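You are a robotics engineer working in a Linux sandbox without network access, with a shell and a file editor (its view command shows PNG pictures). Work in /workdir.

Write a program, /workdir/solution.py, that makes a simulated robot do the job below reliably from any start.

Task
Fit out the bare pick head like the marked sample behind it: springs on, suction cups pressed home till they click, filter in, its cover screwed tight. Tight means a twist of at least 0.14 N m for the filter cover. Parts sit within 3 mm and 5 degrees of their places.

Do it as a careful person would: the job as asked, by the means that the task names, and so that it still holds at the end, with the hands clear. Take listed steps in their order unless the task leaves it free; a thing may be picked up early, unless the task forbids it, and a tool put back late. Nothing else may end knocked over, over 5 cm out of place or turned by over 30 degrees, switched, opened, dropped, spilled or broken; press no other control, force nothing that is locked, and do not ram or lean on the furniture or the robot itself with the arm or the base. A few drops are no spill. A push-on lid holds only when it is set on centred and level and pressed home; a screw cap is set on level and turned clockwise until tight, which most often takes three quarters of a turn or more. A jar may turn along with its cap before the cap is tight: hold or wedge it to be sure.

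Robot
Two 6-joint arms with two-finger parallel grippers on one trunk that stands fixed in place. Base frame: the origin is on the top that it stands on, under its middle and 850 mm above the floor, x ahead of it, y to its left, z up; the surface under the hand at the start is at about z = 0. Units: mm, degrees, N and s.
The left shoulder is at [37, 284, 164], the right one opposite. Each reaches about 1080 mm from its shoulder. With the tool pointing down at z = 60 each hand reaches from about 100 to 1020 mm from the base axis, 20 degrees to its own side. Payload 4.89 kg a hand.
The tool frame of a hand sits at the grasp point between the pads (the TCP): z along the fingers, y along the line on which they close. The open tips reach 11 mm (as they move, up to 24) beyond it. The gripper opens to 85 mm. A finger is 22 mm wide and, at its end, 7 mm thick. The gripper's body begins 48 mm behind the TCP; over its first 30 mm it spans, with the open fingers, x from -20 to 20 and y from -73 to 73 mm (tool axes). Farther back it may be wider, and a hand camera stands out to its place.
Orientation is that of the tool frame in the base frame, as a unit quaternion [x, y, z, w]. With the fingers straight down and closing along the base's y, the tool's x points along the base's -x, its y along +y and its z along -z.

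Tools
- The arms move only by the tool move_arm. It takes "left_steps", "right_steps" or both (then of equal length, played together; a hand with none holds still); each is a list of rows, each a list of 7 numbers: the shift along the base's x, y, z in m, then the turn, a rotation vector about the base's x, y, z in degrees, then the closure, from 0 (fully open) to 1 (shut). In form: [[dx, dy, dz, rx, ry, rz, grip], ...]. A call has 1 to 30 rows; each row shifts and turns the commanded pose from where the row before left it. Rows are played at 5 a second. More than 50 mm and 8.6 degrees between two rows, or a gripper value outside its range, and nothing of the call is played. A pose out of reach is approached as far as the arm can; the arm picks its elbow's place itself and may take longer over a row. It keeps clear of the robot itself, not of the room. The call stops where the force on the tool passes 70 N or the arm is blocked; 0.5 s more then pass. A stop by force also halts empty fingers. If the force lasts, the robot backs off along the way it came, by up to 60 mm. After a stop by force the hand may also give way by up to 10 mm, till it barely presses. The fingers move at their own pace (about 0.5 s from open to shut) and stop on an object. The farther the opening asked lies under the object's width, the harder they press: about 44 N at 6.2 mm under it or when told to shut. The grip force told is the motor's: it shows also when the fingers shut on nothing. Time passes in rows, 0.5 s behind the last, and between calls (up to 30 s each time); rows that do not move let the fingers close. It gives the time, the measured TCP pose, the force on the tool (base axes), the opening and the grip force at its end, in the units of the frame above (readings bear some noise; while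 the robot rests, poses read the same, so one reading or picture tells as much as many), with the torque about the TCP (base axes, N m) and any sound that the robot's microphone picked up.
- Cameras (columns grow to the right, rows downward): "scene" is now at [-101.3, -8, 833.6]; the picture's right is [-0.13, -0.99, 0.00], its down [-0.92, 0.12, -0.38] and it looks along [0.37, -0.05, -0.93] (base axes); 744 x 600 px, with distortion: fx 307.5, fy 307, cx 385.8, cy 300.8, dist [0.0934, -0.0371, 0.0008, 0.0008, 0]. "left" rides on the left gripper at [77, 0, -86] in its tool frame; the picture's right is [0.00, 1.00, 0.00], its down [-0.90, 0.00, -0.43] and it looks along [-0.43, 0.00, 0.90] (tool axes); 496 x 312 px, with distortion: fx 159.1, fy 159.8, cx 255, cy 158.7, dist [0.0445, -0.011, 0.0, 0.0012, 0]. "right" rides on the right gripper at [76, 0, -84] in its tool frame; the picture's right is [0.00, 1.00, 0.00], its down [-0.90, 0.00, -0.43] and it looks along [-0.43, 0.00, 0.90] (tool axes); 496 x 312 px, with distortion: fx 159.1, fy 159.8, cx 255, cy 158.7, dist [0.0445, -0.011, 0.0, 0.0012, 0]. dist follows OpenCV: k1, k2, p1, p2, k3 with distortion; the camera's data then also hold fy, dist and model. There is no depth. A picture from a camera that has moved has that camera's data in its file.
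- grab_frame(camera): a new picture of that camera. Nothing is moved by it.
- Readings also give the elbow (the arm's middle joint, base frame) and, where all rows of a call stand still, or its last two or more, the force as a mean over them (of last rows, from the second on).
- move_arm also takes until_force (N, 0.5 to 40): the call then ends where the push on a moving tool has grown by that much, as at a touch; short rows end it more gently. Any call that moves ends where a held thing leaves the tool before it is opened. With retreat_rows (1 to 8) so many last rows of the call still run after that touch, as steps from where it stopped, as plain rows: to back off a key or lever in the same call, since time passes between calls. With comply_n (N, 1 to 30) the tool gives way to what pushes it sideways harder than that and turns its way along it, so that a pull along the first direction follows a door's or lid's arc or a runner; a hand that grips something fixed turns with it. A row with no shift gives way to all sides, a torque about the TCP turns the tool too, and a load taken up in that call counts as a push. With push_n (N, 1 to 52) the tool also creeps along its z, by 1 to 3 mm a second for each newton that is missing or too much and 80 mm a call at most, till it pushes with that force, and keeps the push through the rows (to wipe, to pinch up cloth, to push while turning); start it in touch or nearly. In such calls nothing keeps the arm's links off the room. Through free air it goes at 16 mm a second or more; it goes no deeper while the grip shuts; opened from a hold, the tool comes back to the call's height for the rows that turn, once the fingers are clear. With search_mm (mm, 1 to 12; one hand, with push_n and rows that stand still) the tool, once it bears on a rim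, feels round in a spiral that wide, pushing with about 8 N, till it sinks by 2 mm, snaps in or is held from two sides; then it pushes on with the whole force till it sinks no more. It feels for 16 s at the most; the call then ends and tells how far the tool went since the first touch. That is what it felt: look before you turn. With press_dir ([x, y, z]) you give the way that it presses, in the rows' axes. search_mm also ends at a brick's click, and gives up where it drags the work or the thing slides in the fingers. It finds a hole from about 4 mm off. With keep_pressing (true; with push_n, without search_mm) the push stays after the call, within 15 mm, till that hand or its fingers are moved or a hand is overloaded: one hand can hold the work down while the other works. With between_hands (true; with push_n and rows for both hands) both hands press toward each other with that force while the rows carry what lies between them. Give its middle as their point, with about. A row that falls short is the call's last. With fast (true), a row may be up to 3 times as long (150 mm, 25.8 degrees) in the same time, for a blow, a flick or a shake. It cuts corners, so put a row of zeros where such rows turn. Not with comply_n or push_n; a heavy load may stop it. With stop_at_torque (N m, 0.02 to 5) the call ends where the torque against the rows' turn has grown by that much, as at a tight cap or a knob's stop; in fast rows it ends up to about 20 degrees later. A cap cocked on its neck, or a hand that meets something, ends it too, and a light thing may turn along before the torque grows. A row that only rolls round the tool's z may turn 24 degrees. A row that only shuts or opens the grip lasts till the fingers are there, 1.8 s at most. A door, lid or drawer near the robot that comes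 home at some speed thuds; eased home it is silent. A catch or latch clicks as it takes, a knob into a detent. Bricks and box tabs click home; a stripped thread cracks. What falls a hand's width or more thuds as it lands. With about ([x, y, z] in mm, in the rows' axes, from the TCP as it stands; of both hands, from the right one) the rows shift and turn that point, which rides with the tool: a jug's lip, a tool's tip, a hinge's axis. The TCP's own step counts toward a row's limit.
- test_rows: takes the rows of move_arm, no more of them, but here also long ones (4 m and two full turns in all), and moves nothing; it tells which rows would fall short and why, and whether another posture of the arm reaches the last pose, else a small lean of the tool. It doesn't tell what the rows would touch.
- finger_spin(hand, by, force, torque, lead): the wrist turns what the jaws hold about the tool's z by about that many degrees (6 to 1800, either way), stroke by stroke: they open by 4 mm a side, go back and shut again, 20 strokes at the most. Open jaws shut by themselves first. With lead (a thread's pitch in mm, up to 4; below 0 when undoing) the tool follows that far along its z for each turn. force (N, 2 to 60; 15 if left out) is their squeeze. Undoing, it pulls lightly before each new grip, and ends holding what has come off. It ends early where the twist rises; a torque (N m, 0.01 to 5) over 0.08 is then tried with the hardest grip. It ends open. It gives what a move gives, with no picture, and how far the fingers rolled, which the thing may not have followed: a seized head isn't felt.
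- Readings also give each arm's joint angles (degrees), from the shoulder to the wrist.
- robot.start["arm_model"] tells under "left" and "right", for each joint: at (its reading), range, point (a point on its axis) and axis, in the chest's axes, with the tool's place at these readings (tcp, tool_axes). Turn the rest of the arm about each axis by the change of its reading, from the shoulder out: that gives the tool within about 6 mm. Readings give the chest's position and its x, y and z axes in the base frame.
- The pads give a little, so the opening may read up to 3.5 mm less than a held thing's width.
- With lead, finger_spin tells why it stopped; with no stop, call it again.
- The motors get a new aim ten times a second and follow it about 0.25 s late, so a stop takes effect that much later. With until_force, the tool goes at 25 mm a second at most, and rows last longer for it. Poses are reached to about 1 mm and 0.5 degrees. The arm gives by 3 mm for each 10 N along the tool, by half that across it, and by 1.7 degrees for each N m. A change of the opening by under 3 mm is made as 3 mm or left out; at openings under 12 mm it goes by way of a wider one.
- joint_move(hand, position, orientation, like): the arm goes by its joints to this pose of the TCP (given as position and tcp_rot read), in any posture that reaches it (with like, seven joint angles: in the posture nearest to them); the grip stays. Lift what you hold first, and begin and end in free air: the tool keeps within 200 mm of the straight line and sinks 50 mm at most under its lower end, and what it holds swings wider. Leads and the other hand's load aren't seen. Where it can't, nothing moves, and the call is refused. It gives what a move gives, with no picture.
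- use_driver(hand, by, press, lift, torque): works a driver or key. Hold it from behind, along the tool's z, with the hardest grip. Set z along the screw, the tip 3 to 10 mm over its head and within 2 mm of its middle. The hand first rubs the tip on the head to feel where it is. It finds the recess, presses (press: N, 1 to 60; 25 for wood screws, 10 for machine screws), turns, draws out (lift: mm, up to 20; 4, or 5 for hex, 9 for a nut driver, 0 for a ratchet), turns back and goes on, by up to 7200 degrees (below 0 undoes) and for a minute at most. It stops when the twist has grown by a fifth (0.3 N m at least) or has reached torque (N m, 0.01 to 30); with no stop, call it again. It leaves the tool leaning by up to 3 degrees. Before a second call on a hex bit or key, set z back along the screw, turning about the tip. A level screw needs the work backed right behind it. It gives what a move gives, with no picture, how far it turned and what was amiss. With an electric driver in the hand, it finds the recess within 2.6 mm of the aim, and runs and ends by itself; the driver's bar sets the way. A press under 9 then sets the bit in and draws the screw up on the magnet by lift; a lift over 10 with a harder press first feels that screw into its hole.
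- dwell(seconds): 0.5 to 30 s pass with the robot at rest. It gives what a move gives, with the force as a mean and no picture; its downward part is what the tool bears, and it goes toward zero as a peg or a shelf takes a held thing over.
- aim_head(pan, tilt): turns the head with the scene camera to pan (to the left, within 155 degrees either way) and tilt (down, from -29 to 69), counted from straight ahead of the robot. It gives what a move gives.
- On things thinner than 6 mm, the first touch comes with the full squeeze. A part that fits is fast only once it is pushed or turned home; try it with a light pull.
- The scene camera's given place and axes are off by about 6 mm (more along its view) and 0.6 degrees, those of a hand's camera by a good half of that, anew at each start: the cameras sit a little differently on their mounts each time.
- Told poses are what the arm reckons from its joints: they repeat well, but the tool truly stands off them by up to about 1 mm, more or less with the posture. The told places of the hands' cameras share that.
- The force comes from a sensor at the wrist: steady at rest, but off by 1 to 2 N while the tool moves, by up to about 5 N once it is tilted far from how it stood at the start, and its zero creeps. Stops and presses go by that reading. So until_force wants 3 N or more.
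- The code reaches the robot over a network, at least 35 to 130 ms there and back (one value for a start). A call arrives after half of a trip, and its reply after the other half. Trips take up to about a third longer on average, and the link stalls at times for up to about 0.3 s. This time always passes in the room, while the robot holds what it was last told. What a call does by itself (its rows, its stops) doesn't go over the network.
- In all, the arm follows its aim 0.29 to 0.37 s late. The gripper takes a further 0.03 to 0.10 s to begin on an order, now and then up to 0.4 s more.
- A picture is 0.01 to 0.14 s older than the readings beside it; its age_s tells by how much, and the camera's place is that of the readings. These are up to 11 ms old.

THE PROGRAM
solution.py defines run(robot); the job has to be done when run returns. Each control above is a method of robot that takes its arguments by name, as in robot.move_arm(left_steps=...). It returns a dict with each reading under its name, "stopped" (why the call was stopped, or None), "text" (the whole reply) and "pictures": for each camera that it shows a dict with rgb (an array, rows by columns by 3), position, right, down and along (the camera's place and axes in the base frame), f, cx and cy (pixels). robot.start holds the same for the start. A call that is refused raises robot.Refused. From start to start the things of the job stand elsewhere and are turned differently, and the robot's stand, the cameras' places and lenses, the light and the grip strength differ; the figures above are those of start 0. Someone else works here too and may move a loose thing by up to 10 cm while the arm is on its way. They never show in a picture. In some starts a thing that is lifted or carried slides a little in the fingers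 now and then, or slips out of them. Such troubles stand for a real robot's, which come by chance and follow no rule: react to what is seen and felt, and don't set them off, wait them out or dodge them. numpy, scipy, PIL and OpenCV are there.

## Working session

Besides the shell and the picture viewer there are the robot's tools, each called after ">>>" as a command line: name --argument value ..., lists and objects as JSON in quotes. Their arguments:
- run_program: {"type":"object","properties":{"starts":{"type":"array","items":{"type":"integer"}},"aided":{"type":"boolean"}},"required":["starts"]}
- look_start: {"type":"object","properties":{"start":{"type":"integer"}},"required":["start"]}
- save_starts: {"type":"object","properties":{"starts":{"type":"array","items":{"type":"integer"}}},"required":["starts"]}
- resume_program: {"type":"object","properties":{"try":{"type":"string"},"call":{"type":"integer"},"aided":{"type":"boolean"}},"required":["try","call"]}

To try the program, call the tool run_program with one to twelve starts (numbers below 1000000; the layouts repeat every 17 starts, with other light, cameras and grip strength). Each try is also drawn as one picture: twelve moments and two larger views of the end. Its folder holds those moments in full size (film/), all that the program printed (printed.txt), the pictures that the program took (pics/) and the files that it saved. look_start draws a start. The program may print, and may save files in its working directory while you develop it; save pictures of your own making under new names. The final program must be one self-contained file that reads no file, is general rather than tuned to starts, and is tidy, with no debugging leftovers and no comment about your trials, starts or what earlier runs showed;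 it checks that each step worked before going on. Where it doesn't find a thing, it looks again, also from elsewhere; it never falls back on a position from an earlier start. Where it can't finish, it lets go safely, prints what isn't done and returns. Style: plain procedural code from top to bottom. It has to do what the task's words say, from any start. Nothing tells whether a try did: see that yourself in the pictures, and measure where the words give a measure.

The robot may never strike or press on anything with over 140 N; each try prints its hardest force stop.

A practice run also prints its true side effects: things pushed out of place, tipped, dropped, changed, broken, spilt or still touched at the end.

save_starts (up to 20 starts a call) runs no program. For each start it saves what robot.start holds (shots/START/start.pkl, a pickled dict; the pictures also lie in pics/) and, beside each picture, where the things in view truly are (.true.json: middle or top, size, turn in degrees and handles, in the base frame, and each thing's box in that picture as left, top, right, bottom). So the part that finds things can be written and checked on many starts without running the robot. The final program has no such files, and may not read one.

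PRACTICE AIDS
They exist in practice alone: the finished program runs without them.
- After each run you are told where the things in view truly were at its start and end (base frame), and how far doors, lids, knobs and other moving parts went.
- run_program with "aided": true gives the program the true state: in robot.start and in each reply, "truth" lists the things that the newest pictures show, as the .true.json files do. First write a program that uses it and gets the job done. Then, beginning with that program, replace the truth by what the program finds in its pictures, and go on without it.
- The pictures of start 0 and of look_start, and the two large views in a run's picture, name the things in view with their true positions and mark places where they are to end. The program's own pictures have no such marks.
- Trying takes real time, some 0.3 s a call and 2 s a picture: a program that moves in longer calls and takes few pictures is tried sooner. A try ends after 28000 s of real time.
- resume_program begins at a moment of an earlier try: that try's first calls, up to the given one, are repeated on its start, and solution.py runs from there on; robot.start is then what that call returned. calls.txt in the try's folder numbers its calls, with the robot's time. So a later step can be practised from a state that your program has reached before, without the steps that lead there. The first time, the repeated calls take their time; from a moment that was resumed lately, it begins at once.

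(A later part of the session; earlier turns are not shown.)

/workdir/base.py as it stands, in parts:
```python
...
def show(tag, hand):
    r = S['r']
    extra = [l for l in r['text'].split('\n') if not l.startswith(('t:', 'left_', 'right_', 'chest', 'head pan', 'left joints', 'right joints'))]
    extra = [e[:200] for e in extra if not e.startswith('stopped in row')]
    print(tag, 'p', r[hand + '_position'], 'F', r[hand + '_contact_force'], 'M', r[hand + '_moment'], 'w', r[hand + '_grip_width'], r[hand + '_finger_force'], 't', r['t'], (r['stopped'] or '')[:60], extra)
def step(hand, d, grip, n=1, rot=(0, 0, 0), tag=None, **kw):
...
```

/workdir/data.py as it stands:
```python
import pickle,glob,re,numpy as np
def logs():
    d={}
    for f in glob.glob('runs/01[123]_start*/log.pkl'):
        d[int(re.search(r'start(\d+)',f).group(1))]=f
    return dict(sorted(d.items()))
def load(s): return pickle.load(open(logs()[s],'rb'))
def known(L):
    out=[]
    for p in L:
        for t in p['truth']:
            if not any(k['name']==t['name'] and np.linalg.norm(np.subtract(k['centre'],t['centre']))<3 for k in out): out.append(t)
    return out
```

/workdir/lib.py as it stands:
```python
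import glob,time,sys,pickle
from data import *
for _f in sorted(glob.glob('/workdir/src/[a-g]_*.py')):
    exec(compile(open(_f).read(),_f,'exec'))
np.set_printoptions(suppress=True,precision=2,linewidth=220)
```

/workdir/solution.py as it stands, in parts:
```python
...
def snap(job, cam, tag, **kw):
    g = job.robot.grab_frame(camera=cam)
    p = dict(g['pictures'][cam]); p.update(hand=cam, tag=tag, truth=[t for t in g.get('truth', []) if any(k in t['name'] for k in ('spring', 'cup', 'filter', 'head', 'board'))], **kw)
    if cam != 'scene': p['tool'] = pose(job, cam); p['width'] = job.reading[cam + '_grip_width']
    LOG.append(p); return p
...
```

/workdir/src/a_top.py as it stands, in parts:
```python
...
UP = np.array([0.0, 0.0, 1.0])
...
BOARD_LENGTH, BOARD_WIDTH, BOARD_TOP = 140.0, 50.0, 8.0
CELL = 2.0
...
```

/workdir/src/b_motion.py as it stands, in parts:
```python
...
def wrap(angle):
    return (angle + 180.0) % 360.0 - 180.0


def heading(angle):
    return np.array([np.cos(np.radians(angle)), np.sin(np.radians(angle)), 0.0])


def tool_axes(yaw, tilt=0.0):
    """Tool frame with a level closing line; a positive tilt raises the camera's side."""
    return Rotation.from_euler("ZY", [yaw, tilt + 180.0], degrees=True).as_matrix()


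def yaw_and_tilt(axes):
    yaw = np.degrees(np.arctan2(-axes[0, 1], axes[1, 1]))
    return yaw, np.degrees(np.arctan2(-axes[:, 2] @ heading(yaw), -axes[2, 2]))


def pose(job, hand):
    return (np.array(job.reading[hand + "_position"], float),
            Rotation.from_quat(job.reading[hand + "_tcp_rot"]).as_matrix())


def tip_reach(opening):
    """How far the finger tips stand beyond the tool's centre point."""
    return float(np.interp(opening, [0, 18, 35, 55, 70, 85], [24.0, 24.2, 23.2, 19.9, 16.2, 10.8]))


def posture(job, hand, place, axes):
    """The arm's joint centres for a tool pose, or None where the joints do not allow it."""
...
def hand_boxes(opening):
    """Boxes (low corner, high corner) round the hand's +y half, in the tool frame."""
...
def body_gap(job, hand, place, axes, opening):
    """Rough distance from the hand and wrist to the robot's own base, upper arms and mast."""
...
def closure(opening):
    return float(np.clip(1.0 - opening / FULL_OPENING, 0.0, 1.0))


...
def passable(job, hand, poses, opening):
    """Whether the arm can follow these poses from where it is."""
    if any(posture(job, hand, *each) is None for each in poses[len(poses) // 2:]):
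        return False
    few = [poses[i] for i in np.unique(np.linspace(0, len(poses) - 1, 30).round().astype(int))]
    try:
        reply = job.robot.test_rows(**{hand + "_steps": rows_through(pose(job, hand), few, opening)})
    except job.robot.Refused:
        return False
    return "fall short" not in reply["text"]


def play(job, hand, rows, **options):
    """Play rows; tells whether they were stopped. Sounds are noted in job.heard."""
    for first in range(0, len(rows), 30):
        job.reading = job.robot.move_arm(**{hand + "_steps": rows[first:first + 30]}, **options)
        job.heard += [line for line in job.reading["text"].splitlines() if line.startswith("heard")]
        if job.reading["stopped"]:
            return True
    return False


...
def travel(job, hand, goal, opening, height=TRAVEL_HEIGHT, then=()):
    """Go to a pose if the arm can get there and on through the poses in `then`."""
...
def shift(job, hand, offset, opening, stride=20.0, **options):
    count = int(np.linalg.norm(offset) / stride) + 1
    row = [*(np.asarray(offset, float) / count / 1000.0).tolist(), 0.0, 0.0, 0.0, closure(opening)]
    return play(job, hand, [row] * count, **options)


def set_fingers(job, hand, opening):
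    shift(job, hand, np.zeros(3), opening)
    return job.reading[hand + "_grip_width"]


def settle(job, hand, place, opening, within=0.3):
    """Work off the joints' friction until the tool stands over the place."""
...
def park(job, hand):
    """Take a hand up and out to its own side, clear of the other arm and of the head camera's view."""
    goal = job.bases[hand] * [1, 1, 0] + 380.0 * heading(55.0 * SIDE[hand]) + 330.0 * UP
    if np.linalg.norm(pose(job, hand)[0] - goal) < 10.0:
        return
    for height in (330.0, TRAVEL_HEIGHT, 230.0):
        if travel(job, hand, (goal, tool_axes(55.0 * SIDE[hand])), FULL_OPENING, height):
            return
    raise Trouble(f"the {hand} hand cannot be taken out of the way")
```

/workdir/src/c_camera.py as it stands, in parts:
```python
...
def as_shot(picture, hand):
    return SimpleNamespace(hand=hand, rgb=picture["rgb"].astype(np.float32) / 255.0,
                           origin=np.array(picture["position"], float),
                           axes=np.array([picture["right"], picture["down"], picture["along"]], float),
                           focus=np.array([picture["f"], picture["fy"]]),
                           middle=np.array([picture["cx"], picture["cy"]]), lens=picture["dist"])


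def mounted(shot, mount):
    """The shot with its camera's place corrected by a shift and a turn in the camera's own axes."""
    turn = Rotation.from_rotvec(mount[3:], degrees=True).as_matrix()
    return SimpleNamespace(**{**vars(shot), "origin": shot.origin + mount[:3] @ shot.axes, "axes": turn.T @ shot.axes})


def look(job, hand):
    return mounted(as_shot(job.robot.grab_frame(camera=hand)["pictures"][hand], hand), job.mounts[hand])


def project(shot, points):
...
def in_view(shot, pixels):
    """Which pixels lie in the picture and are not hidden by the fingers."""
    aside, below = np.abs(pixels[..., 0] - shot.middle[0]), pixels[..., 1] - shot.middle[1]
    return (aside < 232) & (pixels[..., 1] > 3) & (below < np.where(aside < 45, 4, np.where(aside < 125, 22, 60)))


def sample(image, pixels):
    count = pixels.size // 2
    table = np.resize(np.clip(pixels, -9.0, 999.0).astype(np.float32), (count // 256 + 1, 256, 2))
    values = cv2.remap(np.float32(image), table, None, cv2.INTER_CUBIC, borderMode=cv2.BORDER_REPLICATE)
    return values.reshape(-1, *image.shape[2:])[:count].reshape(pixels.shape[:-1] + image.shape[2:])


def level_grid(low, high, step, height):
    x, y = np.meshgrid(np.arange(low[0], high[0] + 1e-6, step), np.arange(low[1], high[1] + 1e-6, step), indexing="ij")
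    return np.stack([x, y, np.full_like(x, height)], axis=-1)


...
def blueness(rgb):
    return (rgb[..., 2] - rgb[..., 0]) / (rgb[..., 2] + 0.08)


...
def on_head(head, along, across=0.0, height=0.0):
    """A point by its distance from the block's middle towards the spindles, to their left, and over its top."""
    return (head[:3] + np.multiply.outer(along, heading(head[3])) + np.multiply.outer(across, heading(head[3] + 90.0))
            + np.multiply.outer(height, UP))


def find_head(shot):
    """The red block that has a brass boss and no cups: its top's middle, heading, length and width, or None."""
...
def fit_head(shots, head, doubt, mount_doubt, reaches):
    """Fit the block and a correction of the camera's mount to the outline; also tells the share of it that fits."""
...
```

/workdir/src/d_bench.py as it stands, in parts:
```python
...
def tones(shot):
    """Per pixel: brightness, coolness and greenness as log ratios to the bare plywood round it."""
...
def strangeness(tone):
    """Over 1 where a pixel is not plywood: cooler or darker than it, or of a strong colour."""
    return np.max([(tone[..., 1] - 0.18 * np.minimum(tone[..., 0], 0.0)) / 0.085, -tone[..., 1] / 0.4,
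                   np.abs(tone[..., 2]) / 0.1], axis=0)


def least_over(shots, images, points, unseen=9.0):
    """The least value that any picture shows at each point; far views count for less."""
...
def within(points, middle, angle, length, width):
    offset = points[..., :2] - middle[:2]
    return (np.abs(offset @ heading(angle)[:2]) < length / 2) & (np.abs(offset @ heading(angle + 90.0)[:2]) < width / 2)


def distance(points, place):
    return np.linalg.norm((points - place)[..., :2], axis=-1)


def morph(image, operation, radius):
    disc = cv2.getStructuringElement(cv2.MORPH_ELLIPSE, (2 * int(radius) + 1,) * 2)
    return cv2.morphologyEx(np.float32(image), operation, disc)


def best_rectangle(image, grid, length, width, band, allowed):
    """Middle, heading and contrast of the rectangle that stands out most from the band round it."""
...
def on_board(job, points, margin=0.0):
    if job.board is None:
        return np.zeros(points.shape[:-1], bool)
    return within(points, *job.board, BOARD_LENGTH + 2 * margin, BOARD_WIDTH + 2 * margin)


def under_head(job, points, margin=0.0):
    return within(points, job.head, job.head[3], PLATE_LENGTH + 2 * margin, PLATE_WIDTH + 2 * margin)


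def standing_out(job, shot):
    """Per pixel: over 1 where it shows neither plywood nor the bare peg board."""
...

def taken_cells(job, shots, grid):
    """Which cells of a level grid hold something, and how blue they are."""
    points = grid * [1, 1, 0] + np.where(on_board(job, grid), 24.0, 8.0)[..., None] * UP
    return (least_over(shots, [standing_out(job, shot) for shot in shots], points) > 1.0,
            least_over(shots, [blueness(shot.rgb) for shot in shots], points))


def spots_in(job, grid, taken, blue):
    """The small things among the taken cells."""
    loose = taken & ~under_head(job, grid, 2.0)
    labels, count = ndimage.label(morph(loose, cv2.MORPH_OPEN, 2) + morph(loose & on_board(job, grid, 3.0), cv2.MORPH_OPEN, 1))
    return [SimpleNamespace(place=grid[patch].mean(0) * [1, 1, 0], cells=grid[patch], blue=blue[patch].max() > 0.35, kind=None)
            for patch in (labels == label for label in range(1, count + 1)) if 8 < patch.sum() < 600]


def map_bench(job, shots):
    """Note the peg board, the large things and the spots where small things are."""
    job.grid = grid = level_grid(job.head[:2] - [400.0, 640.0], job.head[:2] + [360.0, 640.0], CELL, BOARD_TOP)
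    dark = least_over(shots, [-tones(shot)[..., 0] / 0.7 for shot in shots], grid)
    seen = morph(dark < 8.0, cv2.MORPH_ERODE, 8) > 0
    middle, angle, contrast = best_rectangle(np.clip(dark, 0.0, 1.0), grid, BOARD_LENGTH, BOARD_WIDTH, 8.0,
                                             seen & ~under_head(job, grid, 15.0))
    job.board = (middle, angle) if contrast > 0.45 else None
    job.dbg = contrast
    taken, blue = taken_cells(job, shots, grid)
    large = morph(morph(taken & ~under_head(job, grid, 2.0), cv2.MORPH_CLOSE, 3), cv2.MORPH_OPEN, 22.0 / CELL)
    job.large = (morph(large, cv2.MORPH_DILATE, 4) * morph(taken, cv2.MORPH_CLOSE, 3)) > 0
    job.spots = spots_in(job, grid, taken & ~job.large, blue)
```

```bash
cd /workdir && python3 - <<'E'
s=open('src/d_bench.py').read()
s=s[:s.index("def taken_cells(")]
s+='''def taken_cells(job, shots, grid):
    """Which cells of a level grid hold something, and which of them look blue."""
    images = [standing_out(job, shot) for shot in shots]
    levels = [least_over(shots, images, grid * [1, 1, 0] + height * UP) > 1.0 for height in (8.0, 24.0)[:len(shots)]]
    return np.any(levels, axis=0), least_over(shots, [-blueness(shot.rgb) for shot in shots], grid) < -0.4


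def spots_in(job, grid, taken, blue):
    """The small things among the taken cells."""
    labels, count = ndimage.label(morph(taken & ~under_head(job, grid, 2.0), cv2.MORPH_OPEN, 2))
    return [SimpleNamespace(place=grid[patch].mean(0) * [1, 1, 0], cells=grid[patch], blue=blue[patch].mean() > 0.4, kind=None)
            for patch in (labels == label for label in range(1, count + 1)) if patch.sum() < 600]


def map_bench(job, shots):
    """Note the peg board, the large things and the spots where small things are."""
    job.grid = grid = level_grid(job.head[:2] - [400.0, 640.0], job.head[:2] + [360.0, 640.0], CELL, BOARD_TOP)
    all_tones = [tones(shot) for shot in shots]
    other = (least_over(shots, [strangeness(tone) for tone in all_tones], grid) > 1.0) & ~under_head(job, grid, 2.0)
    dark = morph(least_over(shots, [-tone[..., 0] for tone in all_tones], grid) > 0.45, cv2.MORPH_CLOSE, 5)
    middle, angle, contrast = best_rectangle(other * (0.6 + 0.4 * dark), grid, BOARD_LENGTH, BOARD_WIDTH, 8.0, other)
    job.board = (middle, angle) if contrast > 0.6 else None
    job.dbg = contrast
    taken, blue = taken_cells(job, shots, grid)
    solid = morph(taken & ~under_head(job, grid, 2.0) & ~on_board(job, grid, 2.0), cv2.MORPH_CLOSE, 3)
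    job.large = morph(morph(solid, cv2.MORPH_OPEN, 22.0 / CELL), cv2.MORPH_DILATE, 4) * solid > 0
    job.spots = spots_in(job, grid, taken & ~job.large, blue)
'''
open('src/d_bench.py','w').write(s)
E
python3 t_map.py 6 16 12 4 15 7 5 11 13 0 1 2 3 8 9 10 14
```

```text
6 5.2 0.87 (array([-1., -1.]), 0) ing:79/296 ing:1/296 ing:1/204 dge:2/300 cup:2/404B cup:2/416B cup:2/624B ver:2/1040 | false 104 68
16 5.2 0.86 (array([-2.,  1.]), 0) ing:1/232 ing:0/200 ing:4/576 dge:3/416 cup:1/432B cup:0/464B cup:4/580B ver:0/1000 | false 304 528 104 1724 2004
12 6.5 0.88 (array([ 0., -1.]), 0) ing:0/216 ing:1/208 dge:0/356 cup:0/420B cup:2/440B cup:2/520B ver:2/900 ing:0/152 | false 576 144
4 5.3 0.87 (array([0., 1.]), 0) ing:1/152 ing:2/160 ing:1/180 dge:0/316 cup:1/432B cup:2/440B cup:2/464B ver:1/1044 | false 1712
15 5.6 0.81 (array([-1.,  0.]), 0) ing:4/364 ing:1/216 ing:1/164 dge:2/348 cup:1/472B cup:1/424B cup:1/444B ver:2/944 | false 
7 5.5 0.89 (array([-0., -0.]), 0) ing:1/180 ing:1/192 ing:1/268 dge:1/356 cup:1/428B cup:0/408B cup:2/492B ver:1/732 | false 88
5 6.0 0.9 (array([ 0., -0.]), 0) ing:3/180 ing:1/160 ing:1/184 dge:1/336 cup:2/416B cup:2/424B cup:2/396B ver:2/824 | false 
11 5.4 0.89 (array([ 0., -0.]), 0) ing:1/448 ing:1/212 ing:1/248 dge:2/528 cup:1/416B cup:1/432B cup:0/460B ver:2/936 | false 
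13 6.0 0.87 (array([0., 0.]), 0) ing:4/344 ing:4/268 ing:1/188 dge:0/328 cup:0/408B cup:1/392B cup:1/632B ver:2/860 | false 
0 5.2 0.88 (array([ 0., -0.]), -1) ing:3/232 ing:2/216 ing:1/212 dge:0/336 cup:1/432B cup:1/436B cup:1/604B ver:2/888 | false 
1 5.6 0.9 (array([-1.,  1.]), 1) ing:1/180 ing:1/232 dge:3/524 cup:1/476B cup:1/452B cup:1/428B ver:1/852 ing:1/192 | false 
2 5.6 0.87 (array([-2., -0.]), 1) ing:2/208 ing:2/284 ing:1/204 dge:0/312 cup:1/420B cup:1/424B cup:1/632 ver:2/996 | false 112
3 5.0 0.86 (array([ 0., -0.]), 1) ing:1/224 ing:2/208 ing:2/276 dge:0/340 cup:1/444B cup:1/452B cup:0/436B ver:0/796 | false 
8 6.0 0.88 (array([-2.,  1.]), 0) ing:1/288 ing:1/152 ing:2/220 dge:0/368 cup:1/424B cup:1/424B cup:2/368B ver:1/996 | false 188
9 5.6 0.91 (array([1., 2.]), 0) ing:3/184 ing:1/176 ing:2/176 dge:1/296 cup:1/428B cup:1/528B cup:1/464B ver:2/876 | false 
10 5.2 0.91 (array([-2., -1.]), 0) ing:1/252 ing:0/188 ing:2/208 dge:0/368 cup:0/412B cup:1/416B cup:0/420B ver:0/988 | false 
14 5.7 0.86 (array([ 1., -0.]), 1) ing:2/268 ing:1/204 ing:1/208 dge:1/320 cup:2/420B cup:0/440B cup:2/396B ver:2/976 | false 88
```

```bash
cd /workdir && cat > src/e_parts.py <<'E'


# ---------------------------------------------------------------- the parts

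def ring_values(shot, image, centres, radii):
    """Picture values on level circles round the centres: centres by radii by directions."""
    turn = np.radians(np.arange(0.0, 360.0, 12.0))
    circles = np.multiply.outer(radii, np.stack([np.cos(turn), np.sin(turn), 0.0 * turn], axis=-1))
    return sample(image, project(shot, np.asarray(centres)[..., None, None, :] + circles))


def best_round(shot, image, place, height, pattern, reach):
    """The centre near `place` round which the picture is most like a pattern of (radius, value), and how like."""
    radii = np.linspace(pattern[0][0], pattern[-1][0], 10)
    wanted = np.interp(radii, *np.transpose(pattern))[:, None]
    wanted = (wanted - wanted.mean()) / wanted.std()
    for span, step in ((reach, 0.8), (0.8, 0.1)):
        centres = level_grid(place[:2] - span, place[:2] + span, step, height).reshape(-1, 3)
        values = ring_values(shot, image, centres, radii)
        likeness = (values * wanted).mean((1, 2)) / (values.std((1, 2)) + 0.004)
        place = centres[likeness.argmax()]
    return place, likeness.max()
E
cat > t_id.py <<'E'
from lib import *
cal=pickle.load(open('cal.pkl','rb')); maps=pickle.load(open('maps.pkl','rb'))
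PAT={'spring':(30,[(3.0,0),(3.6,.1),(5.4,1),(6.0,1),(6.4,.85)]),'filter':(26,[(1,0),(3,0),(5,1),(8,1),(10,.65)]),
'cup':(21,[(5,1),(7.5,1),(10,0),(12,0)]),'cover':(3,[(14.8,.6),(15.6,.5),(17.2,0),(19,.6),(20.5,1)])}
R={}
for s in logs():
    for p in load(s):
        if p['tag']!='nadir': continue
        t=p['part']; c=np.array(t['centre'],float)
        sh=mounted(as_shot(p,p['hand']),cal[s,p['hand']][1])
        g=sh.rgb.mean(-1)
        row=[]
        for k,(h,pat) in PAT.items():
            if k=='spring' and c[2]>20: h=38
            pl,l=best_round(sh,sh.rgb[...,2]-sh.rgb[...,0] if k=='cup' else g,c+[2,-1,0],h,pat,7)
            v=np.median(ring_values(sh,g,pl,[2.,5.7,7.5,10.7]),-1)
            row+=[l,np.linalg.norm(pl[:2]-c[:2])]
            if k=='spring': ex=[v[0]/v[1],v[2]/v[1],v[2]/v[3]]
        R.setdefault((t['name'],t['centre'][2]),[]).append(row+ex)
print('           spring l,d  filter l,d   cup l,d   cover l,d | hole, 7.5/5.7, 7.5/10.7')
for k,v in R.items():
    v=np.array(v); print(k,len(v)); print('  min',v.min(0)); print('  med',np.median(v,0)); print('  max',v.max(0))
E
python3 t_id.py
```

```text
           spring l,d  filter l,d   cup l,d   cover l,d | hole, 7.5/5.7, 7.5/10.7
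('filter cartridge', 13.0) 17
  min [ 0.94  0.22  0.96  0.1   0.79  0.14  0.15  0.89 -0.01  0.98  1.53]
  med [0.96 0.54 0.98 0.54 0.86 0.61 0.24 3.59 0.01 1.   1.67]
  max [0.97 1.62 0.99 1.57 0.89 1.94 0.32 5.46 0.07 1.01 1.81]
('suction cup', 10.0) 51
  min [0.45 2.33 0.44 3.23 0.96 0.   0.12 2.56 0.75 1.03 0.8 ]
  med [0.51 4.14 0.54 4.8  0.97 0.85 0.23 4.17 0.88 1.12 0.88]
  max [0.62 6.1  0.66 6.78 0.98 1.84 0.34 9.35 0.96 1.26 0.98]
('filter cover', 19.0) 17
  min [0.37 5.97 0.34 6.31 0.36 2.52 0.67 0.1  0.73 0.9  0.84]
  med [0.44 7.39 0.4  8.14 0.42 8.71 0.75 1.04 0.85 0.96 0.9 ]
  max [ 0.47  8.26  0.52  9.2   0.49 11.37  0.81  2.34  0.89  1.02  1.  ]
('spindle spring', 23.0) 37
  min [0.81 0.2  0.42 0.2  0.05 3.26 0.09 2.   0.03 0.22 0.74]
  med [0.9  0.63 0.65 0.63 0.16 7.66 0.24 6.57 0.26 0.38 1.23]
  max [ 0.94  1.72  0.83  2.5   0.46 12.88  0.37  9.33  0.5   0.56  1.63]
('spindle spring', 15.0) 11
  min [0.85 0.1  0.87 0.2  0.8  0.22 0.07 3.26 0.15 0.69 0.9 ]
  med [0.9  0.42 0.9  0.36 0.83 0.58 0.19 5.68 0.19 0.74 0.94]
  max [0.94 1.   0.92 1.08 0.85 1.62 0.3  7.45 0.29 1.02 1.  ]
('spindle spring', 7.0) 3
  min [0.37 4.6  0.27 7.41 0.45 5.83 0.16 5.12 0.84 0.98 0.84]
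  med [ 0.41  8.16  0.43 10.4   0.46  5.98  0.21  5.92  0.9   0.99  0.91]
  max [ 0.43  8.42  0.44 10.47  0.52  8.43  0.22  6.36  0.9   1.04  1.03]
```

```bash
cd /workdir && cat > src/a_top.py <<'E'
"""Fit out the bare pick head: three springs, three suction cups, the filter and its cover.

Lengths are in mm, angles in degrees and forces in N, all in the robot's base frame.
"""
from types import SimpleNamespace

import cv2
import numpy as np
from scipy import ndimage
from scipy.optimize import least_squares
from scipy.spatial.transform import Rotation

HANDS = ("left", "right")
SIDE = {"left": 1, "right": -1}
UP = np.array([0.0, 0.0, 1.0])
FULL_OPENING = 85.2
TRAVEL_HEIGHT = 150.0
CELL = 2.0

BLOCK_LENGTH, BLOCK_WIDTH, BLOCK_TOP = 200.0, 44.0, 28.0
PLATE_LENGTH, PLATE_WIDTH = 250.0, 62.0
BOARD_LENGTH, BOARD_WIDTH, BOARD_TOP = 140.0, 50.0, 8.0
PEGS = (-45.0, 0.0, 45.0)
SPINDLES, BOSS = (78.0, 26.0, -26.0), -78.0

# A part's size, the openings to go round it and to hold it, how far under its top it is held, and the
# heights of its foot over the block where it meets its pin and where it is home.
KINDS = {
    "spring": SimpleNamespace(length=30.0, width=13.7, wide=26.0, shut=10.0, hold=7.0, meets=40.0, home=0.0),
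    "cup": SimpleNamespace(length=21.0, width=17.5, wide=30.0, shut=10.0, hold=7.0, meets=40.0, home=31.0),
    "filter": SimpleNamespace(length=26.0, width=18.0, wide=30.0, shut=14.0, hold=8.0, meets=22.0, home=7.0),
    "cover": SimpleNamespace(length=38.0, width=33.0, wide=46.0, shut=26.0, hold=10.0, meets=33.0, home=5.0),
}


class Trouble(Exception):
    """A step could not be done."""
E
python3 - <<'E'
s=open('/workdir/src/b_motion.py').read()
s=s.replace("heading(55.0 * SIDE[hand])","heading(70.0 * SIDE[hand])").replace("tool_axes(55.0 * SIDE[hand])","tool_axes(70.0 * SIDE[hand])")
s=s.replace('''def play(job, hand, rows, **options):
    """Play rows; tells whether they were stopped. Sounds are noted in job.heard."""
    for first in range(0, len(rows), 30):
        job.reading = job.robot.move_arm(**{hand + "_steps": rows[first:first + 30]}, **options)
        job.heard += [line for line in job.reading["text"].splitlines() if line.startswith("heard")]
''','''def note(job, reply):
    job.reading = reply
    job.heard += [line for line in reply["text"].splitlines() if line.startswith("heard")]


def play(job, hand, rows, **options):
    """Play rows; tells whether they were stopped."""
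    for first in range(0, len(rows), 30):
        note(job, job.robot.move_arm(**{hand + "_steps": rows[first:first + 30]}, **options))
''')
open('/workdir/src/b_motion.py','w').write(s)
s=open('/workdir/src/d_bench.py').read()
s=s.replace("    job.dbg = contrast\n","")
s+='''    for peg in pegs(job):
        if all(distance(spot.place, peg) > 15.0 for spot in job.spots):
            job.spots.append(SimpleNamespace(place=peg * [1, 1, 0], cells=np.zeros((0, 3)), blue=False, kind=None))


def pegs(job):
    return [] if job.board is None else [job.board[0] + along * heading(job.board[1]) for along in PEGS]


def cells_of(job, points):
    index = np.round((points[..., :2] - job.grid[0, 0, :2]) / CELL).astype(int)
    return tuple(np.moveaxis(np.clip(index, 0, np.array(job.large.shape) - 1), -1, 0))


def room_heights(job, but_spot=None, but_station=None):
    """How high things stand on each cell, and the same with ever wider margins round them."""
    grid, head = job.grid, job.head
    heights = np.max([BOARD_TOP * on_board(job, grid), 6.0 * under_head(job, grid),
                      22.0 * within(grid, head, head[3], BLOCK_LENGTH + 22.0, PLATE_WIDTH),
                      BLOCK_TOP * within(grid, head, head[3], BLOCK_LENGTH, BLOCK_WIDTH), 92.0 * job.large], axis=0)
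    for peg in pegs(job):
        if but_spot is None or distance(but_spot.place, peg) > 6.0:
            heights[distance(grid, peg) < 3.0] = 19.0
    for spot in job.spots:
        if spot is not but_spot:
            heights[cells_of(job, spot.cells)] = 40.0
    for station in (*SPINDLES, BOSS):
        if station != but_station:
            heights[distance(grid, on_head(head, station)) < (18.0 if station == BOSS else 9.5)] = 80.0
    return [morph(heights, cv2.MORPH_DILATE, margin / CELL) for margin in (2.0, 4.0, 8.0, 14.0)]
'''
open('/workdir/src/d_bench.py','w').write(s)
E
cat >> src/e_parts.py <<'E'


def support(job, place):
    return BOARD_TOP * float(on_board(job, place, 1.0))


def standing(job, kind, place):
    middle = place * [1, 1, 0] + (support(job, place) + KINDS[kind].length / 2) * UP
    return SimpleNamespace(kind=kind, middle=middle, axis=UP)


def find_standing(job, shot, place, reach=7.0):
    """The part that stands upright near the place, told by the rings it shows from above; or None."""
    grey, floor = shot.rgb.mean(-1), support(job, place)
    centre, likeness = best_round(shot, blueness(shot.rgb), place, floor + 21.0, [(5, 1), (7.5, 1), (10, 0), (12, 0)], reach)
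    if likeness > 0.9 and ring_values(shot, blueness(shot.rgb), centre, [1.5, 5.0]).mean(-1).min() > 0.4:
        return standing(job, "cup", centre)
    centre, likeness = best_round(shot, grey, place, floor + 28.0, [(3, 0), (3.6, 0.1), (5.4, 1), (6, 1), (6.4, 0.85)], reach)
    hole, ring, rim, beside = np.median(ring_values(shot, grey, centre, [2.0, 5.7, 7.5, 10.7]), axis=-1)
    if likeness > 0.68 and hole < 0.65 * ring and np.median(ring_values(shot, strangeness(tones(shot)), centre, [5.7])) > 1.0:
        return standing(job, "filter" if rim > 0.85 * ring and rim > 1.22 * beside else "spring", centre)
    centre, likeness = best_round(shot, grey, place, floor + 3.0, [(14.8, 0.6), (15.6, 0.5), (17.2, 0), (19, 0.6), (20.5, 1)], reach)
    return standing(job, "cover", centre) if likeness > 0.55 else None


def find_lying(job, shot, spot):
    """The part that lies on its side at the spot, or None."""
    kind = KINDS["spring"]
    grid = level_grid(spot.place[:2] - 40.0, spot.place[:2] + 40.0, 0.5, support(job, spot.place) + kind.width / 2)
    image = np.clip(sample(standing_out(job, shot), project(shot, grid)) / 2.0, 0.0, 1.0)
    image[under_head(job, grid, 1.0)] = 0.0
    middle, angle, contrast = best_rectangle(image, grid, kind.length, kind.width, 4.0, distance(grid, spot.place) < 9.0)
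    return SimpleNamespace(kind="spring", middle=middle, axis=heading(angle)) if contrast > 0.5 else None
E
cat > src/f_plan.py <<'E'


# ---------------------------------------------------------------- choosing poses

def hand_points(opening):
    """Points all over the hand, in the tool frame."""
    points = []
    for (low, high), step in zip(hand_boxes(opening), (3.5, 5.0, 6.0, 10.0, 14.0, 10.0)):
        box = np.stack(np.meshgrid(*(np.linspace(a, b, int((b - a) / step) + 2) for a, b in zip(low, high))), axis=-1).reshape(-1, 3)
        points.append(box[((box == low) | (box == high)).any(1)])
    return np.vstack(points + [each * [1, -1, 1] for each in points])


def pose_cost(job, hand, place, axes, opening, room, points):
    """How much a pose crowds the things on the bench and the robot itself; infinite where it would touch them."""
    arm = posture(job, hand, place, axes)
    if arm is None or min(arm.wrist[2], arm.bend[2]) < 110.0:
        return np.inf
    placed = place + points @ axes.T
    cells, clear = cells_of(job, placed), placed[:, 2] - np.where(points[:, 2] < -10.0, 6.0, 0.5)
    cost = sum(weight for heights, weight in zip(room, (np.inf, 30.0, 10.0, 4.0)) if (clear < heights[cells]).any())
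    if np.isinf(cost):
        return cost
    gap = body_gap(job, hand, place, axes, opening)
    return np.inf if gap < -5.0 else cost + max(22.0 - gap, 0.0) + abs(wrap(yaw_and_tilt(axes)[0] - arm.swing)) / 25.0


def look_down_on(job, hand, place, stances, opening, yaw=None):
    """A picture from straight over a place, with the first (camera height, tilt) that the arm can take; or None."""
    points, room = hand_points(opening), room_heights(job)
    yaw = yaw_and_tilt(pose(job, hand)[1])[0] if yaw is None else yaw
    for height, tilt in stances:
        options = []
        for turn in np.arange(-180.0, 180.0, 20.0):
            axes = tool_axes(yaw + turn, tilt)
            goal = place * [1, 1, 0] + height * UP - axes @ (CAMERA + job.mounts[hand][:3] @ CAMERA_AXES)
            options.append((pose_cost(job, hand, goal, axes, opening, room, points) + abs(turn) / 10.0, goal, axes))
        for cost, goal, axes in sorted(options, key=lambda option: option[0])[:3]:
            if np.isfinite(cost) and travel(job, hand, (goal, axes), opening):
                return look(job, hand)
    return None


def grasp_place(part, axes, floor):
    """Where the tool's centre goes for the pads to hold the part well and still clear the floor."""
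    kind = KINDS[part.kind]
    tip = tip_reach(kind.width)
    pad = level_grid([-11.0, tip - 30.0], [11.0, tip], 1.0, 0.0).reshape(-1, 3)[:, [0, 2, 1]] @ axes.T
    if abs(part.axis[2]) > 0.5:
        place = part.middle + (kind.length / 2 - kind.hold) * UP - (tip - 8.0) * axes[:, 2]
        return place + max(floor + 3.0 - place[2] - pad[:, 2].min(), 0.0) * UP
    height = max(floor + 1.5, part.middle[2] - 9.0) - pad[:, 2].min()
    touching = pad[np.abs(pad[:, 2] + height - part.middle[2]) < 1.0].mean(0)
    return (part.middle + 0.12 * kind.length * part.axis - touching) * [1, 1, 0] + height * UP


def in_hand(part, place, axes):
    """The part as the closed fingers hold it: its middle in the tool frame, and its lean against the tool."""
    yaw, tilt = yaw_and_tilt(axes)
    lean = np.degrees(np.arctan2(part.axis @ heading(yaw), part.axis[2]))
    return SimpleNamespace(kind=part.kind, middle=(part.middle - place) @ axes * [1, 0, 1], lean=wrap(lean - tilt))


def grasps(job, hand, part, spot):
    """Ways to take the part, as (cost, pose, held part), cheapest first."""
    kind, room, options = KINDS[part.kind], room_heights(job, but_spot=spot), []
    points = hand_points(kind.wide)
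    for axis in (part.axis, -part.axis)[:1 + (part.kind in ("spring", "filter") and abs(part.axis[2]) < 0.5)]:
        turned = SimpleNamespace(kind=part.kind, middle=part.middle, axis=axis)
        if abs(axis[2]) > 0.5:
            yaws, tilts = np.arange(0.0, 360.0, 15.0), (0, 12, -12, 22, -22, 32, 45, 60, 68)
        else:
            yaws, tilts = np.degrees(np.arctan2(axis[1], axis[0])) + np.array([0.0, 180.0]), range(-25, 71, 5)
        for yaw in yaws:
            for tilt in tilts:
                axes = tool_axes(yaw, tilt)
                place = grasp_place(turned, axes, support(job, part.middle))
                cost = pose_cost(job, hand, place, axes, kind.wide, room, points) + 0.8 * abs(tilt)
                if np.isfinite(cost):
                    options.append((cost, (place, axes), in_hand(turned, place, axes)))
    return sorted(options, key=lambda option: option[0])


def settings(job, hand, held, middle, lean, room):
    """Poses that bring the held part's middle to a place with the given lean, as (cost, pose), cheapest first."""
    tilt, opening, options = wrap(lean - held.lean), KINDS[held.kind].wide, []
    points = hand_points(opening)
    for yaw in np.arange(0.0, 360.0, 15.0) if -60.0 < tilt < 81.0 else ():
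        axes = tool_axes(yaw, tilt)
        place = middle - axes @ held.middle
        cost = pose_cost(job, hand, place, axes, opening, room, points) + 0.8 * abs(tilt)
        if np.isfinite(cost):
            options.append((cost, (place, axes)))
    return sorted(options, key=lambda option: option[0])
E
cat > src/g_job.py <<'E'


# ---------------------------------------------------------------- getting to know the bench

def work_with(job, hand):
    park(job, HANDS[hand == "left"])
    job.active = hand


def locate_head(job):
    for x, y in ((230.0, 80.0), (230.0, 280.0), (230.0, -120.0), (330.0, 180.0), (330.0, -20.0), (230.0, 480.0), (230.0, -320.0)):
        hand = HANDS[y < 0.0]
        work_with(job, hand)
        axes = tool_axes(-20.0 * SIDE[hand])
        if travel(job, hand, (np.array([x, y, 330.0]) - axes @ CAMERA, axes), FULL_OPENING):
            job.head = find_head(look(job, hand))
            if job.head is not None:
                return
    raise Trouble("the bare pick head is nowhere to be seen")


def calibrate(job, hand):
    """Find how the hand's camera really sits, from pictures of the block taken with the hand turned many ways."""
    shots, turns = [], []
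    for turn, along, height in ((-125, 0, 84), (-80, -25, 84), (-40, 30, 84), (0, -55, 84), (0, 0, 132),
                                (0, 55, 84), (40, -30, 84), (80, 25, 84), (125, 0, 84)):
        goal = on_head(job.head, along, 0.0, height), tool_axes(wrap(2.0 * job.head[3] - 180.0) / 2.0 + turn)
        if body_gap(job, hand, *goal, FULL_OPENING) > 0.0 and travel(job, hand, goal, FULL_OPENING, 110.0):
            shots.append(look(job, hand))
            turns.append(turn)
    if len(shots) < 4 or np.ptp(turns) < 75:
        return
    head, mount, share = fit_head(shots, job.head, [10, 10, 0, 5, 0.5, 0.5], [4, 4, 6, 0.5, 0.5, 0.5], (12, 6, 3, 1.5, 1.5))
    if share > 0.7:
        job.mounts[hand], job.blocks[hand] = mount, head
        job.head = head


def survey(job, rows, columns):
    """Picture the bench round the head from above and map it."""
    places = [np.array([x, job.head[1] + y, 0.0]) for y in columns for x in rows]
    shots = []
    for hand in (job.active, HANDS[job.active == "left"], job.active):
        other = HANDS[hand == "left"]
        mine = [place for place in places if (place[1] > 0.0) == (hand == "left") or job.tried[other] > (other in job.blocks)]
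        if not mine and job.tried[hand]:
            continue
        work_with(job, hand)
        if not job.tried[hand]:
            job.tried[hand] = True
            calibrate(job, hand)
        for place in sorted(mine, key=lambda each: SIDE[hand] * each[1]) if hand in job.blocks else ():
            shots.append(look_down_on(job, hand, place, [(286.0, 0.0), (286.0, 25.0)], FULL_OPENING, yaw=0.0))
            places = [each for each in places if each is not place]
    shots = [shot for shot in shots if shot is not None]
    if not shots:
        raise Trouble("the bench cannot be surveyed")
    map_bench(job, shots)


def inspect(job, hand, place):
    """Look at a spot from straight above, renew the spots round it, and give the one there, with its part."""
    for _ in range(3):
        shot = look_down_on(job, hand, place, [(190.0, 0.0), (165.0, 25.0), (200.0, 25.0), (165.0, 42.0), (215.0, 0.0), (240.0, 25.0)], 30.0)
        if shot is None:
            return None
        renew_spots(job, shot, place)
        spot = min(job.spots, key=lambda each: distance(each.place, place), default=None)
        if spot is None or distance(spot.place, place) > 14.0:
            return SimpleNamespace(part=None)
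        spot.part = find_standing(job, shot, spot.place) or find_lying(job, shot, spot)
        spot.kind = spot.part.kind if spot.part else "other"
        place = spot.place = spot.part.middle * [1, 1, 0] if spot.part else spot.place
        if distance(place, shot.origin) < 3.0:
            break
    return spot


def renew_spots(job, shot, place):
    grid = level_grid(place[:2] - 72.0, place[:2] + 72.0, CELL, BOARD_TOP + 8.0)
    taken, blue = taken_cells(job, [shot], grid)
    fresh = spots_in(job, grid, taken & in_view(shot, project(shot, grid)) & ~job.large[cells_of(job, grid)], blue)
    fresh = [spot for spot in fresh if distance(spot.place, place) < 42.0]
    for spot in fresh:
        spot.kind = next((old.kind for old in job.spots if distance(old.place, spot.place) < 6.0), None)
    job.spots = fresh + [old for old in job.spots if distance(old.place, place) > 34.0
                         and all(distance(old.place, spot.place) > 10.0 for spot in fresh)]


def likeliest_spot(job, name, passed):
    """The spot most likely to hold a part of this kind, or None."""
    def doubt(spot):
        area = max(len(spot.cells) * CELL ** 2, 40.0)
        usual = {"spring": 210.0, "cup": 430.0, "filter": 330.0, "cover": 900.0}[name]
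        return (abs(np.log(area / usual)) + 2.0 * (spot.blue != (name == "cup")) - 3.0 * (spot.kind == name)
                + (0.7 if name == "spring" else -0.7) * (not on_board(job, spot.place, 4.0)))
    return min((spot for spot in job.spots if spot.kind in (None, name)
                and all(distance(spot.place, place) > 6.0 for place in passed)), key=doubt, default=None)


# ---------------------------------------------------------------- handling the parts

def holds(job, hand, held):
    kind = KINDS[held.kind]
    return kind.shut + 1.5 < job.reading[hand + "_grip_width"] < kind.width + 2.5


def let_go(job, hand, opening, rise=60.0):
    set_fingers(job, hand, opening)
    shift(job, hand, 12.0 * UP, opening, 4.0)
    shift(job, hand, (rise - 12.0) * UP, opening)


def still_there(job, shot, part):
    line = part.middle + np.multiply.outer(np.linspace(-0.3, 0.3, 7) * KINDS[part.kind].length, part.axis)
    return (sample(standing_out(job, shot), project(shot, line)) > 1.0).mean() > 0.6


def pick(job, hand, spot, options):
    """Take the part at the spot by the first of the grasps that the arm can reach; gives it as held, or None."""
    part, kind = spot.part, KINDS[spot.kind]
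    for cost, (place, axes), held in options[:12]:
        lowest = (hand_points(kind.wide) @ axes.T)[:, 2].min()
        hover = place * [1, 1, 0] + max(place[2] + 45.0, 55.0 - lowest) * UP
        if travel(job, hand, (hover, axes), kind.wide, then=[(place, axes)]):
            break
    else:
        return None
    if not still_there(job, look(job, hand), part):
        spot.kind = None
        raise Mishap(f"the {part.kind} is no longer where it was")
    settle(job, hand, hover, kind.wide, 0.6)
    blocked = shift(job, hand, place - hover, kind.wide, 3.0, until_force=5.0)
    if blocked and pose(job, hand)[0][2] > place[2] + 2.5:
        shift(job, hand, hover - pose(job, hand)[0], kind.wide, 10.0)
        raise Mishap(f"the fingers met something on the way to the {part.kind}")
    set_fingers(job, hand, kind.shut)
    held.middle = (part.middle - pose(job, hand)[0]) @ pose(job, hand)[1] * [1, 0, 1]
    if not holds(job, hand, held):
        let_go(job, hand, kind.wide)
        raise Mishap(f"the fingers did not get hold of the {part.kind}")
    job.spots.remove(spot)
    shift(job, hand, 14.0 * UP, kind.shut, 5.0)
    shift(job, hand, hover - pose(job, hand)[0], kind.shut)
    return held


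def seat_of(head, name, station, height=None):
    """Where the middle of a part is when its foot is home, or at the given height over the block."""
    kind = KINDS[name]
    return on_head(head, station, 0.0, (kind.home if height is None else height) + kind.length / 2)


def carry(job, hand, held, options, rise):
    """Bring the held part over the first of the poses that the arm can reach, and give that pose."""
    for cost, (place, axes) in options[:10]:
        if travel(job, hand, (place + rise * UP, axes), KINDS[held.kind].shut, then=[(place, axes)]):
            if not holds(job, hand, held):
                raise Mishap(f"the {held.kind} slipped out of the fingers")
            return place, axes
    return None


def sight_head(job, hand):
    """The block as this hand sees it from where it is."""
    head, _, share = fit_head([look(job, hand)], job.blocks[hand], [1.5, 1.5, 0, 0.5, 0, 0], np.zeros(6), (3, 1.5, 1.5))
    job.share = share
    return head if share > 0.5 else job.blocks[hand]


def lower_onto(job, hand, held, station):
    """Lower the held part over its pin, feeling round for it where the part comes down on the pin's end."""
    kind, head = KINDS[held.kind], sight_head(job, hand)
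    tries = [np.zeros(3)] + [radius * heading(turn) for radius, count in ((1.4, 6), (2.8, 12)) for turn in np.arange(count) * 360.0 / count]
    for offset in tries:
        place = seat_of(head, held.kind, station, kind.meets + 3.0) + offset - pose(job, hand)[1] @ held.middle
        settle(job, hand, place, kind.shut)
        shift(job, hand, (kind.home - kind.meets - 7.0) * UP, kind.shut, 1.5, until_force=4.0)
        if not holds(job, hand, held):
            raise Mishap(f"the {held.kind} slipped out of the fingers")
        foot = kind.meets + 3.0 + pose(job, hand)[0][2] - place[2]
        job.feet.append(round(foot, 1))
        if foot < kind.home + min((kind.meets - kind.home) / 2, 7.0):
            return True
        shift(job, hand, (place[2] - pose(job, hand)[0][2]) * UP, kind.shut, 5.0)
    return False


def press_home(job, hand):
    """Press the held cup down until it clicks."""
    for force in (15.0, 20.0):
        if not any("snap" in sound or "click" in sound for sound in job.heard):
            play(job, hand, [[0.0] * 6 + [closure(KINDS["cup"].shut)]] * 10, push_n=force, press_dir=[0.0, 0.0, -1.0])
    return any("snap" in sound or "click" in sound for sound in job.heard)


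def fetch(job, name, station):
    """Find a part of this kind and take it; gives the hand and the held part."""
    passed = []
    while True:
        spot = likeliest_spot(job, name, passed)
        if spot is None:
            raise Mishap(f"no {name} is to be seen")
        place = spot.place
        for hand in sorted(job.blocks, key=lambda each: distance(place, job.bases[each])):
            work_with(job, hand)
            spot = inspect(job, hand, place)
            if spot is None:
                continue
            if spot.part is None or spot.part.kind != name:
                break
            room, ways, options = room_heights(job, spot, station), {}, []
            for cost, grasp, held in grasps(job, hand, spot.part, spot):
                key = round(held.lean), *np.round(held.middle)
                if key not in ways:
                    ways[key] = settings(job, hand, held, seat_of(job.head, name, station), 0.0, room)
                if ways[key]:
                    options.append((cost + ways[key][0][0], grasp, held))
            held = pick(job, hand, spot, sorted(options, key=lambda option: option[0]))
            if held:
                return hand, held
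        passed.append(place)


def fit(job, name, station):
    kind = KINDS[name]
    for attempt in range(6):
        try:
            hand, held = fetch(job, name, station)
            options = settings(job, hand, held, seat_of(job.head, name, station), 0.0, room_heights(job, None, station))
            if carry(job, hand, held, options, kind.meets - kind.home + 8.0) is None:
                raise Trouble(f"the {name} cannot be brought to the head")
            job.heard = []
            if not lower_onto(job, hand, held, station):
                raise Trouble(f"the {name} does not go on")
            if name == "cup" and not press_home(job, hand):
                raise Trouble("a cup does not click")
            let_go(job, hand, kind.wide)
            return
        except Mishap as mishap:
            print(f"{mishap}; looking again")
            survey(job, (110.0, 300.0), np.arange(-400.0, 401.0, 160.0))
    raise Trouble(f"the {name} could not be fitted")


def screw_cover(job):
    hand, kind = job.active, KINDS["cover"]
    held = SimpleNamespace(kind="cover", middle=(tip_reach(kind.width) + 19.0 - 17.0) * UP, lean=0.0)
    yaw = wrap(2.0 * job.head[3] - 180.0) / 2.0
    options = sorted((abs(wrap(turn + yaw - yaw_and_tilt(pose(job, hand)[1])[0])), turn + yaw) for turn in (90.0 + 25.0, -90.0 + 25.0))
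    for _, yaw in options:
        axes = tool_axes(yaw)
        place = seat_of(job.head, "cover", BOSS) - axes @ held.middle
        if travel(job, hand, (place + 45.0 * UP, axes), kind.wide, 120.0, then=[(place, axes), (place, tool_axes(yaw - 50.0))]):
            break
    else:
        raise Trouble("the cover cannot be reached")
    place = seat_of(sight_head(job, hand), "cover", BOSS) - axes @ held.middle
    settle(job, hand, place + 25.0 * UP, kind.wide)
    shift(job, hand, -25.0 * UP, kind.wide, 3.0, until_force=5.0)
    for _ in range(4):
        note(job, job.robot.finger_spin(hand=hand, by=600.0, force=20.0, torque=0.2, lead=1.5))
        if "twist" in (job.reading["stopped"] or ""):
            break
    set_fingers(job, hand, 0.0)
    idle = job.reading[hand + "_moment"][2]
    for _ in range(15):
        play(job, hand, [[0.0] * 5 + [-2.0, 1.0]])
        if job.reading[hand + "_moment"][2] - idle > 0.33:
            break
    job.twist = job.reading[hand + "_moment"][2] - idle
    let_go(job, hand, kind.wide)


def run(robot):
    job = SimpleNamespace(robot=robot, reading=robot.start, heard=[], active="left", board=None, spots=[], feet=[],
                          mounts={hand: np.zeros(6) for hand in HANDS}, blocks={}, tried=dict.fromkeys(HANDS, False),
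                          bases={hand: np.add(robot.start["arm_model"][hand]["point"][0], robot.start["chest position"]) for hand in HANDS})
    try:
        locate_head(job)
        job.grid = level_grid([0.0, 0.0], [CELL, CELL], CELL, 0.0)
        job.large = np.zeros((2, 2), bool)
        survey(job, (110.0, 300.0), np.arange(-400.0, 401.0, 160.0))
        for name, stations in (("spring", SPINDLES), ("cup", SPINDLES), ("filter", [BOSS]), ("cover", [BOSS])):
            for station in stations:
                fit(job, name, station)
        screw_cover(job)
    except Trouble as trouble:
        print("not done:", trouble)
    park(job, job.active)
E
python3 - <<'E'
s=open('/workdir/src/a_top.py').read()
s=s.replace("CELL = 2.0\n","""CELL = 2.0
CAMERA = np.array([77.0, 0.0, -85.0])
CAMERA_AXES = np.array([[0.0, 1.0, 0.0], [-0.9, 0.0, -0.43], [-0.43, 0.0, 0.9]])
""")
s+='''

class Mishap(Exception):
    """A part is not where it should be; a new look at the bench may mend that."""
'''
open('/workdir/src/a_top.py','w').write(s)
E
cat > src/z_dev.py <<'E'


# ================= dev wrapper
import pickle, time, traceback
np.set_printoptions(suppress=True, precision=1, linewidth=220)
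LOG, NOTES, STACK, TRUTH = [], [], [], {}
def say(*a): NOTES.append(' '.join(str(x) for x in a))
SHORT = {'spindle spring': 'spr', 'suction cup': 'cup', 'filter cartridge': 'fil', 'filter cover': 'cov'}
class Spy:
    def __init__(s, r): s.r = r; s.n = 0; s.last = r.start
    def __getattr__(s, name):
        f = getattr(s.r, name)
        if name in ('start', 'Refused'): return f
        def call(**k):
            r = f(**k); s.n += 1
            if name == 'grab_frame':
                h = k['camera']; p = dict(r['pictures'][h])
                p.update(hand=h, tag='/'.join(STACK), n=s.n, truth=[t for t in r.get('truth', []) if t['name'] in SHORT or 'head' in t['name'] or 'board' in t['name']],
                         tool=(np.array(s.last[h + '_position']), Rotation.from_quat(s.last[h + '_tcp_rot']).as_matrix()), width=s.last[h + '_grip_width'], held=getattr(JOB[0], 'dev_held', None))
                LOG.append(p)
                if p['width'] < 34 and STACK and STACK[-1] in ('sight_head', 'check_grip'):
                    for t in p['truth']:
                        loc = (np.array(t['centre']) - p['tool'][0]) @ p['tool'][1]
                        if t['name'] in SHORT and np.linalg.norm(loc) < 45: say('     #', s.n, 'true in hand', SHORT[t['name']], loc, 'tilt', t.get('tilt'), 'model', p['held'].middle if p['held'] else None)
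            elif name != 'test_rows':
                s.last = r
                extra = [l for l in r['text'].splitlines() if l.startswith('heard')]
                if extra or (r['stopped'] and 'until_force' not in k): say('     #', s.n, STACK[-1:], name, r['stopped'], extra)
            return r
        return call
JOB = [None]
def brief(x):
    if isinstance(x, SimpleNamespace): return '<' + ' '.join(brief(v) for k, v in vars(x).items() if k in ('kind', 'middle', 'axis', 'lean', 'part')) + '>'
    if isinstance(x, (list, tuple)): return '(' + ' '.join(brief(v) for v in x[:2]) + ')' if len(x) < 3 else '[%d]' % len(x)
    if isinstance(x, np.ndarray) and x.shape == (3, 3): return 'yaw %.0f tilt %.0f' % yaw_and_tilt(x)
    if isinstance(x, float): return '%.1f' % x
    return str(x)
def traced(name, show=True):
    f = globals()[name]
    def g(job, *a, **k):
        JOB[0] = job; STACK.append(name); n0 = job.robot.n
        try: r = f(job, *a, **k)
        except Exception as e:
            if not getattr(e, 'said', 0): say(' ' * len(STACK), '#', job.robot.n, name, 'RAISED', repr(e)); e.said = 1
            raise
        finally: STACK.pop()
        h = job.active; extra = ''
        if name == 'pick': job.dev_held = r; extra = 'w %.1f F %.0f %s' % (job.reading[h + '_grip_width'], job.reading[h + '_finger_force'], brief(pose(job, h)[1]))
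        if name == 'carry': extra = 'w %.1f F %.0f' % (job.reading[h + '_grip_width'], job.reading[h + '_finger_force'])
        if name == 'lower_onto': extra = 'feet %s share %.2f' % (getattr(job, 'feet', ''), getattr(job, 'share', 0)); job.feet = []
        if name == 'calibrate': extra = '%s %s' % (job.mounts[h], job.head)
        if name == 'survey': extra = 'board %s spots %s' % (brief(job.board), [(int(s.place[0]), int(s.place[1]), len(s.cells) * 4) for s in job.spots])
        if name == 'screw_cover': extra = 'twist %s' % getattr(job, 'twist', None)
        if show: say(' ' * len(STACK), '#%d-%d t%.0f' % (n0, job.robot.n, job.reading['t']), name, ' '.join(brief(x) for x in a if not isinstance(x, list))[:70], '->', brief(r), extra)
        return r
    globals()[name] = g
for _n in ('calibrate', 'survey', 'inspect', 'pick', 'carry', 'lower_onto', 'press_home', 'screw_cover', 'set_aside', 'check_grip', 'is_fitted'):
    if _n in globals(): traced(_n)
for _n in ('sight_head', 'locate_head'): traced(_n, False)
_run = run
def run(robot):
    spy = Spy(robot)
    try: _run(spy)
    except Exception: say(traceback.format_exc()); print('CRASH', traceback.format_exc()[-600:])
    job = JOB[0]
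    pickle.dump((LOG, {k: v for k, v in vars(job).items() if k not in ('robot', 'reading', 'grid')}), open('log.pkl', 'wb'))
    open('notes.txt', 'w').write('\n'.join(NOTES) + '\n')
E
cat > build.sh <<'E'
#!/bin/sh
cd /workdir
if [ "$1" = final ]; then cat src/[a-g]_*.py > solution.py; else cat src/[a-g]_*.py src/z_dev.py $1 > solution.py; fi
python3 -c "import ast;ast.parse(open('/workdir/solution.py').read())"
E
chmod +x build.sh; ./build.sh; wc -l solution.py
```

```text
1036 solution.py
```

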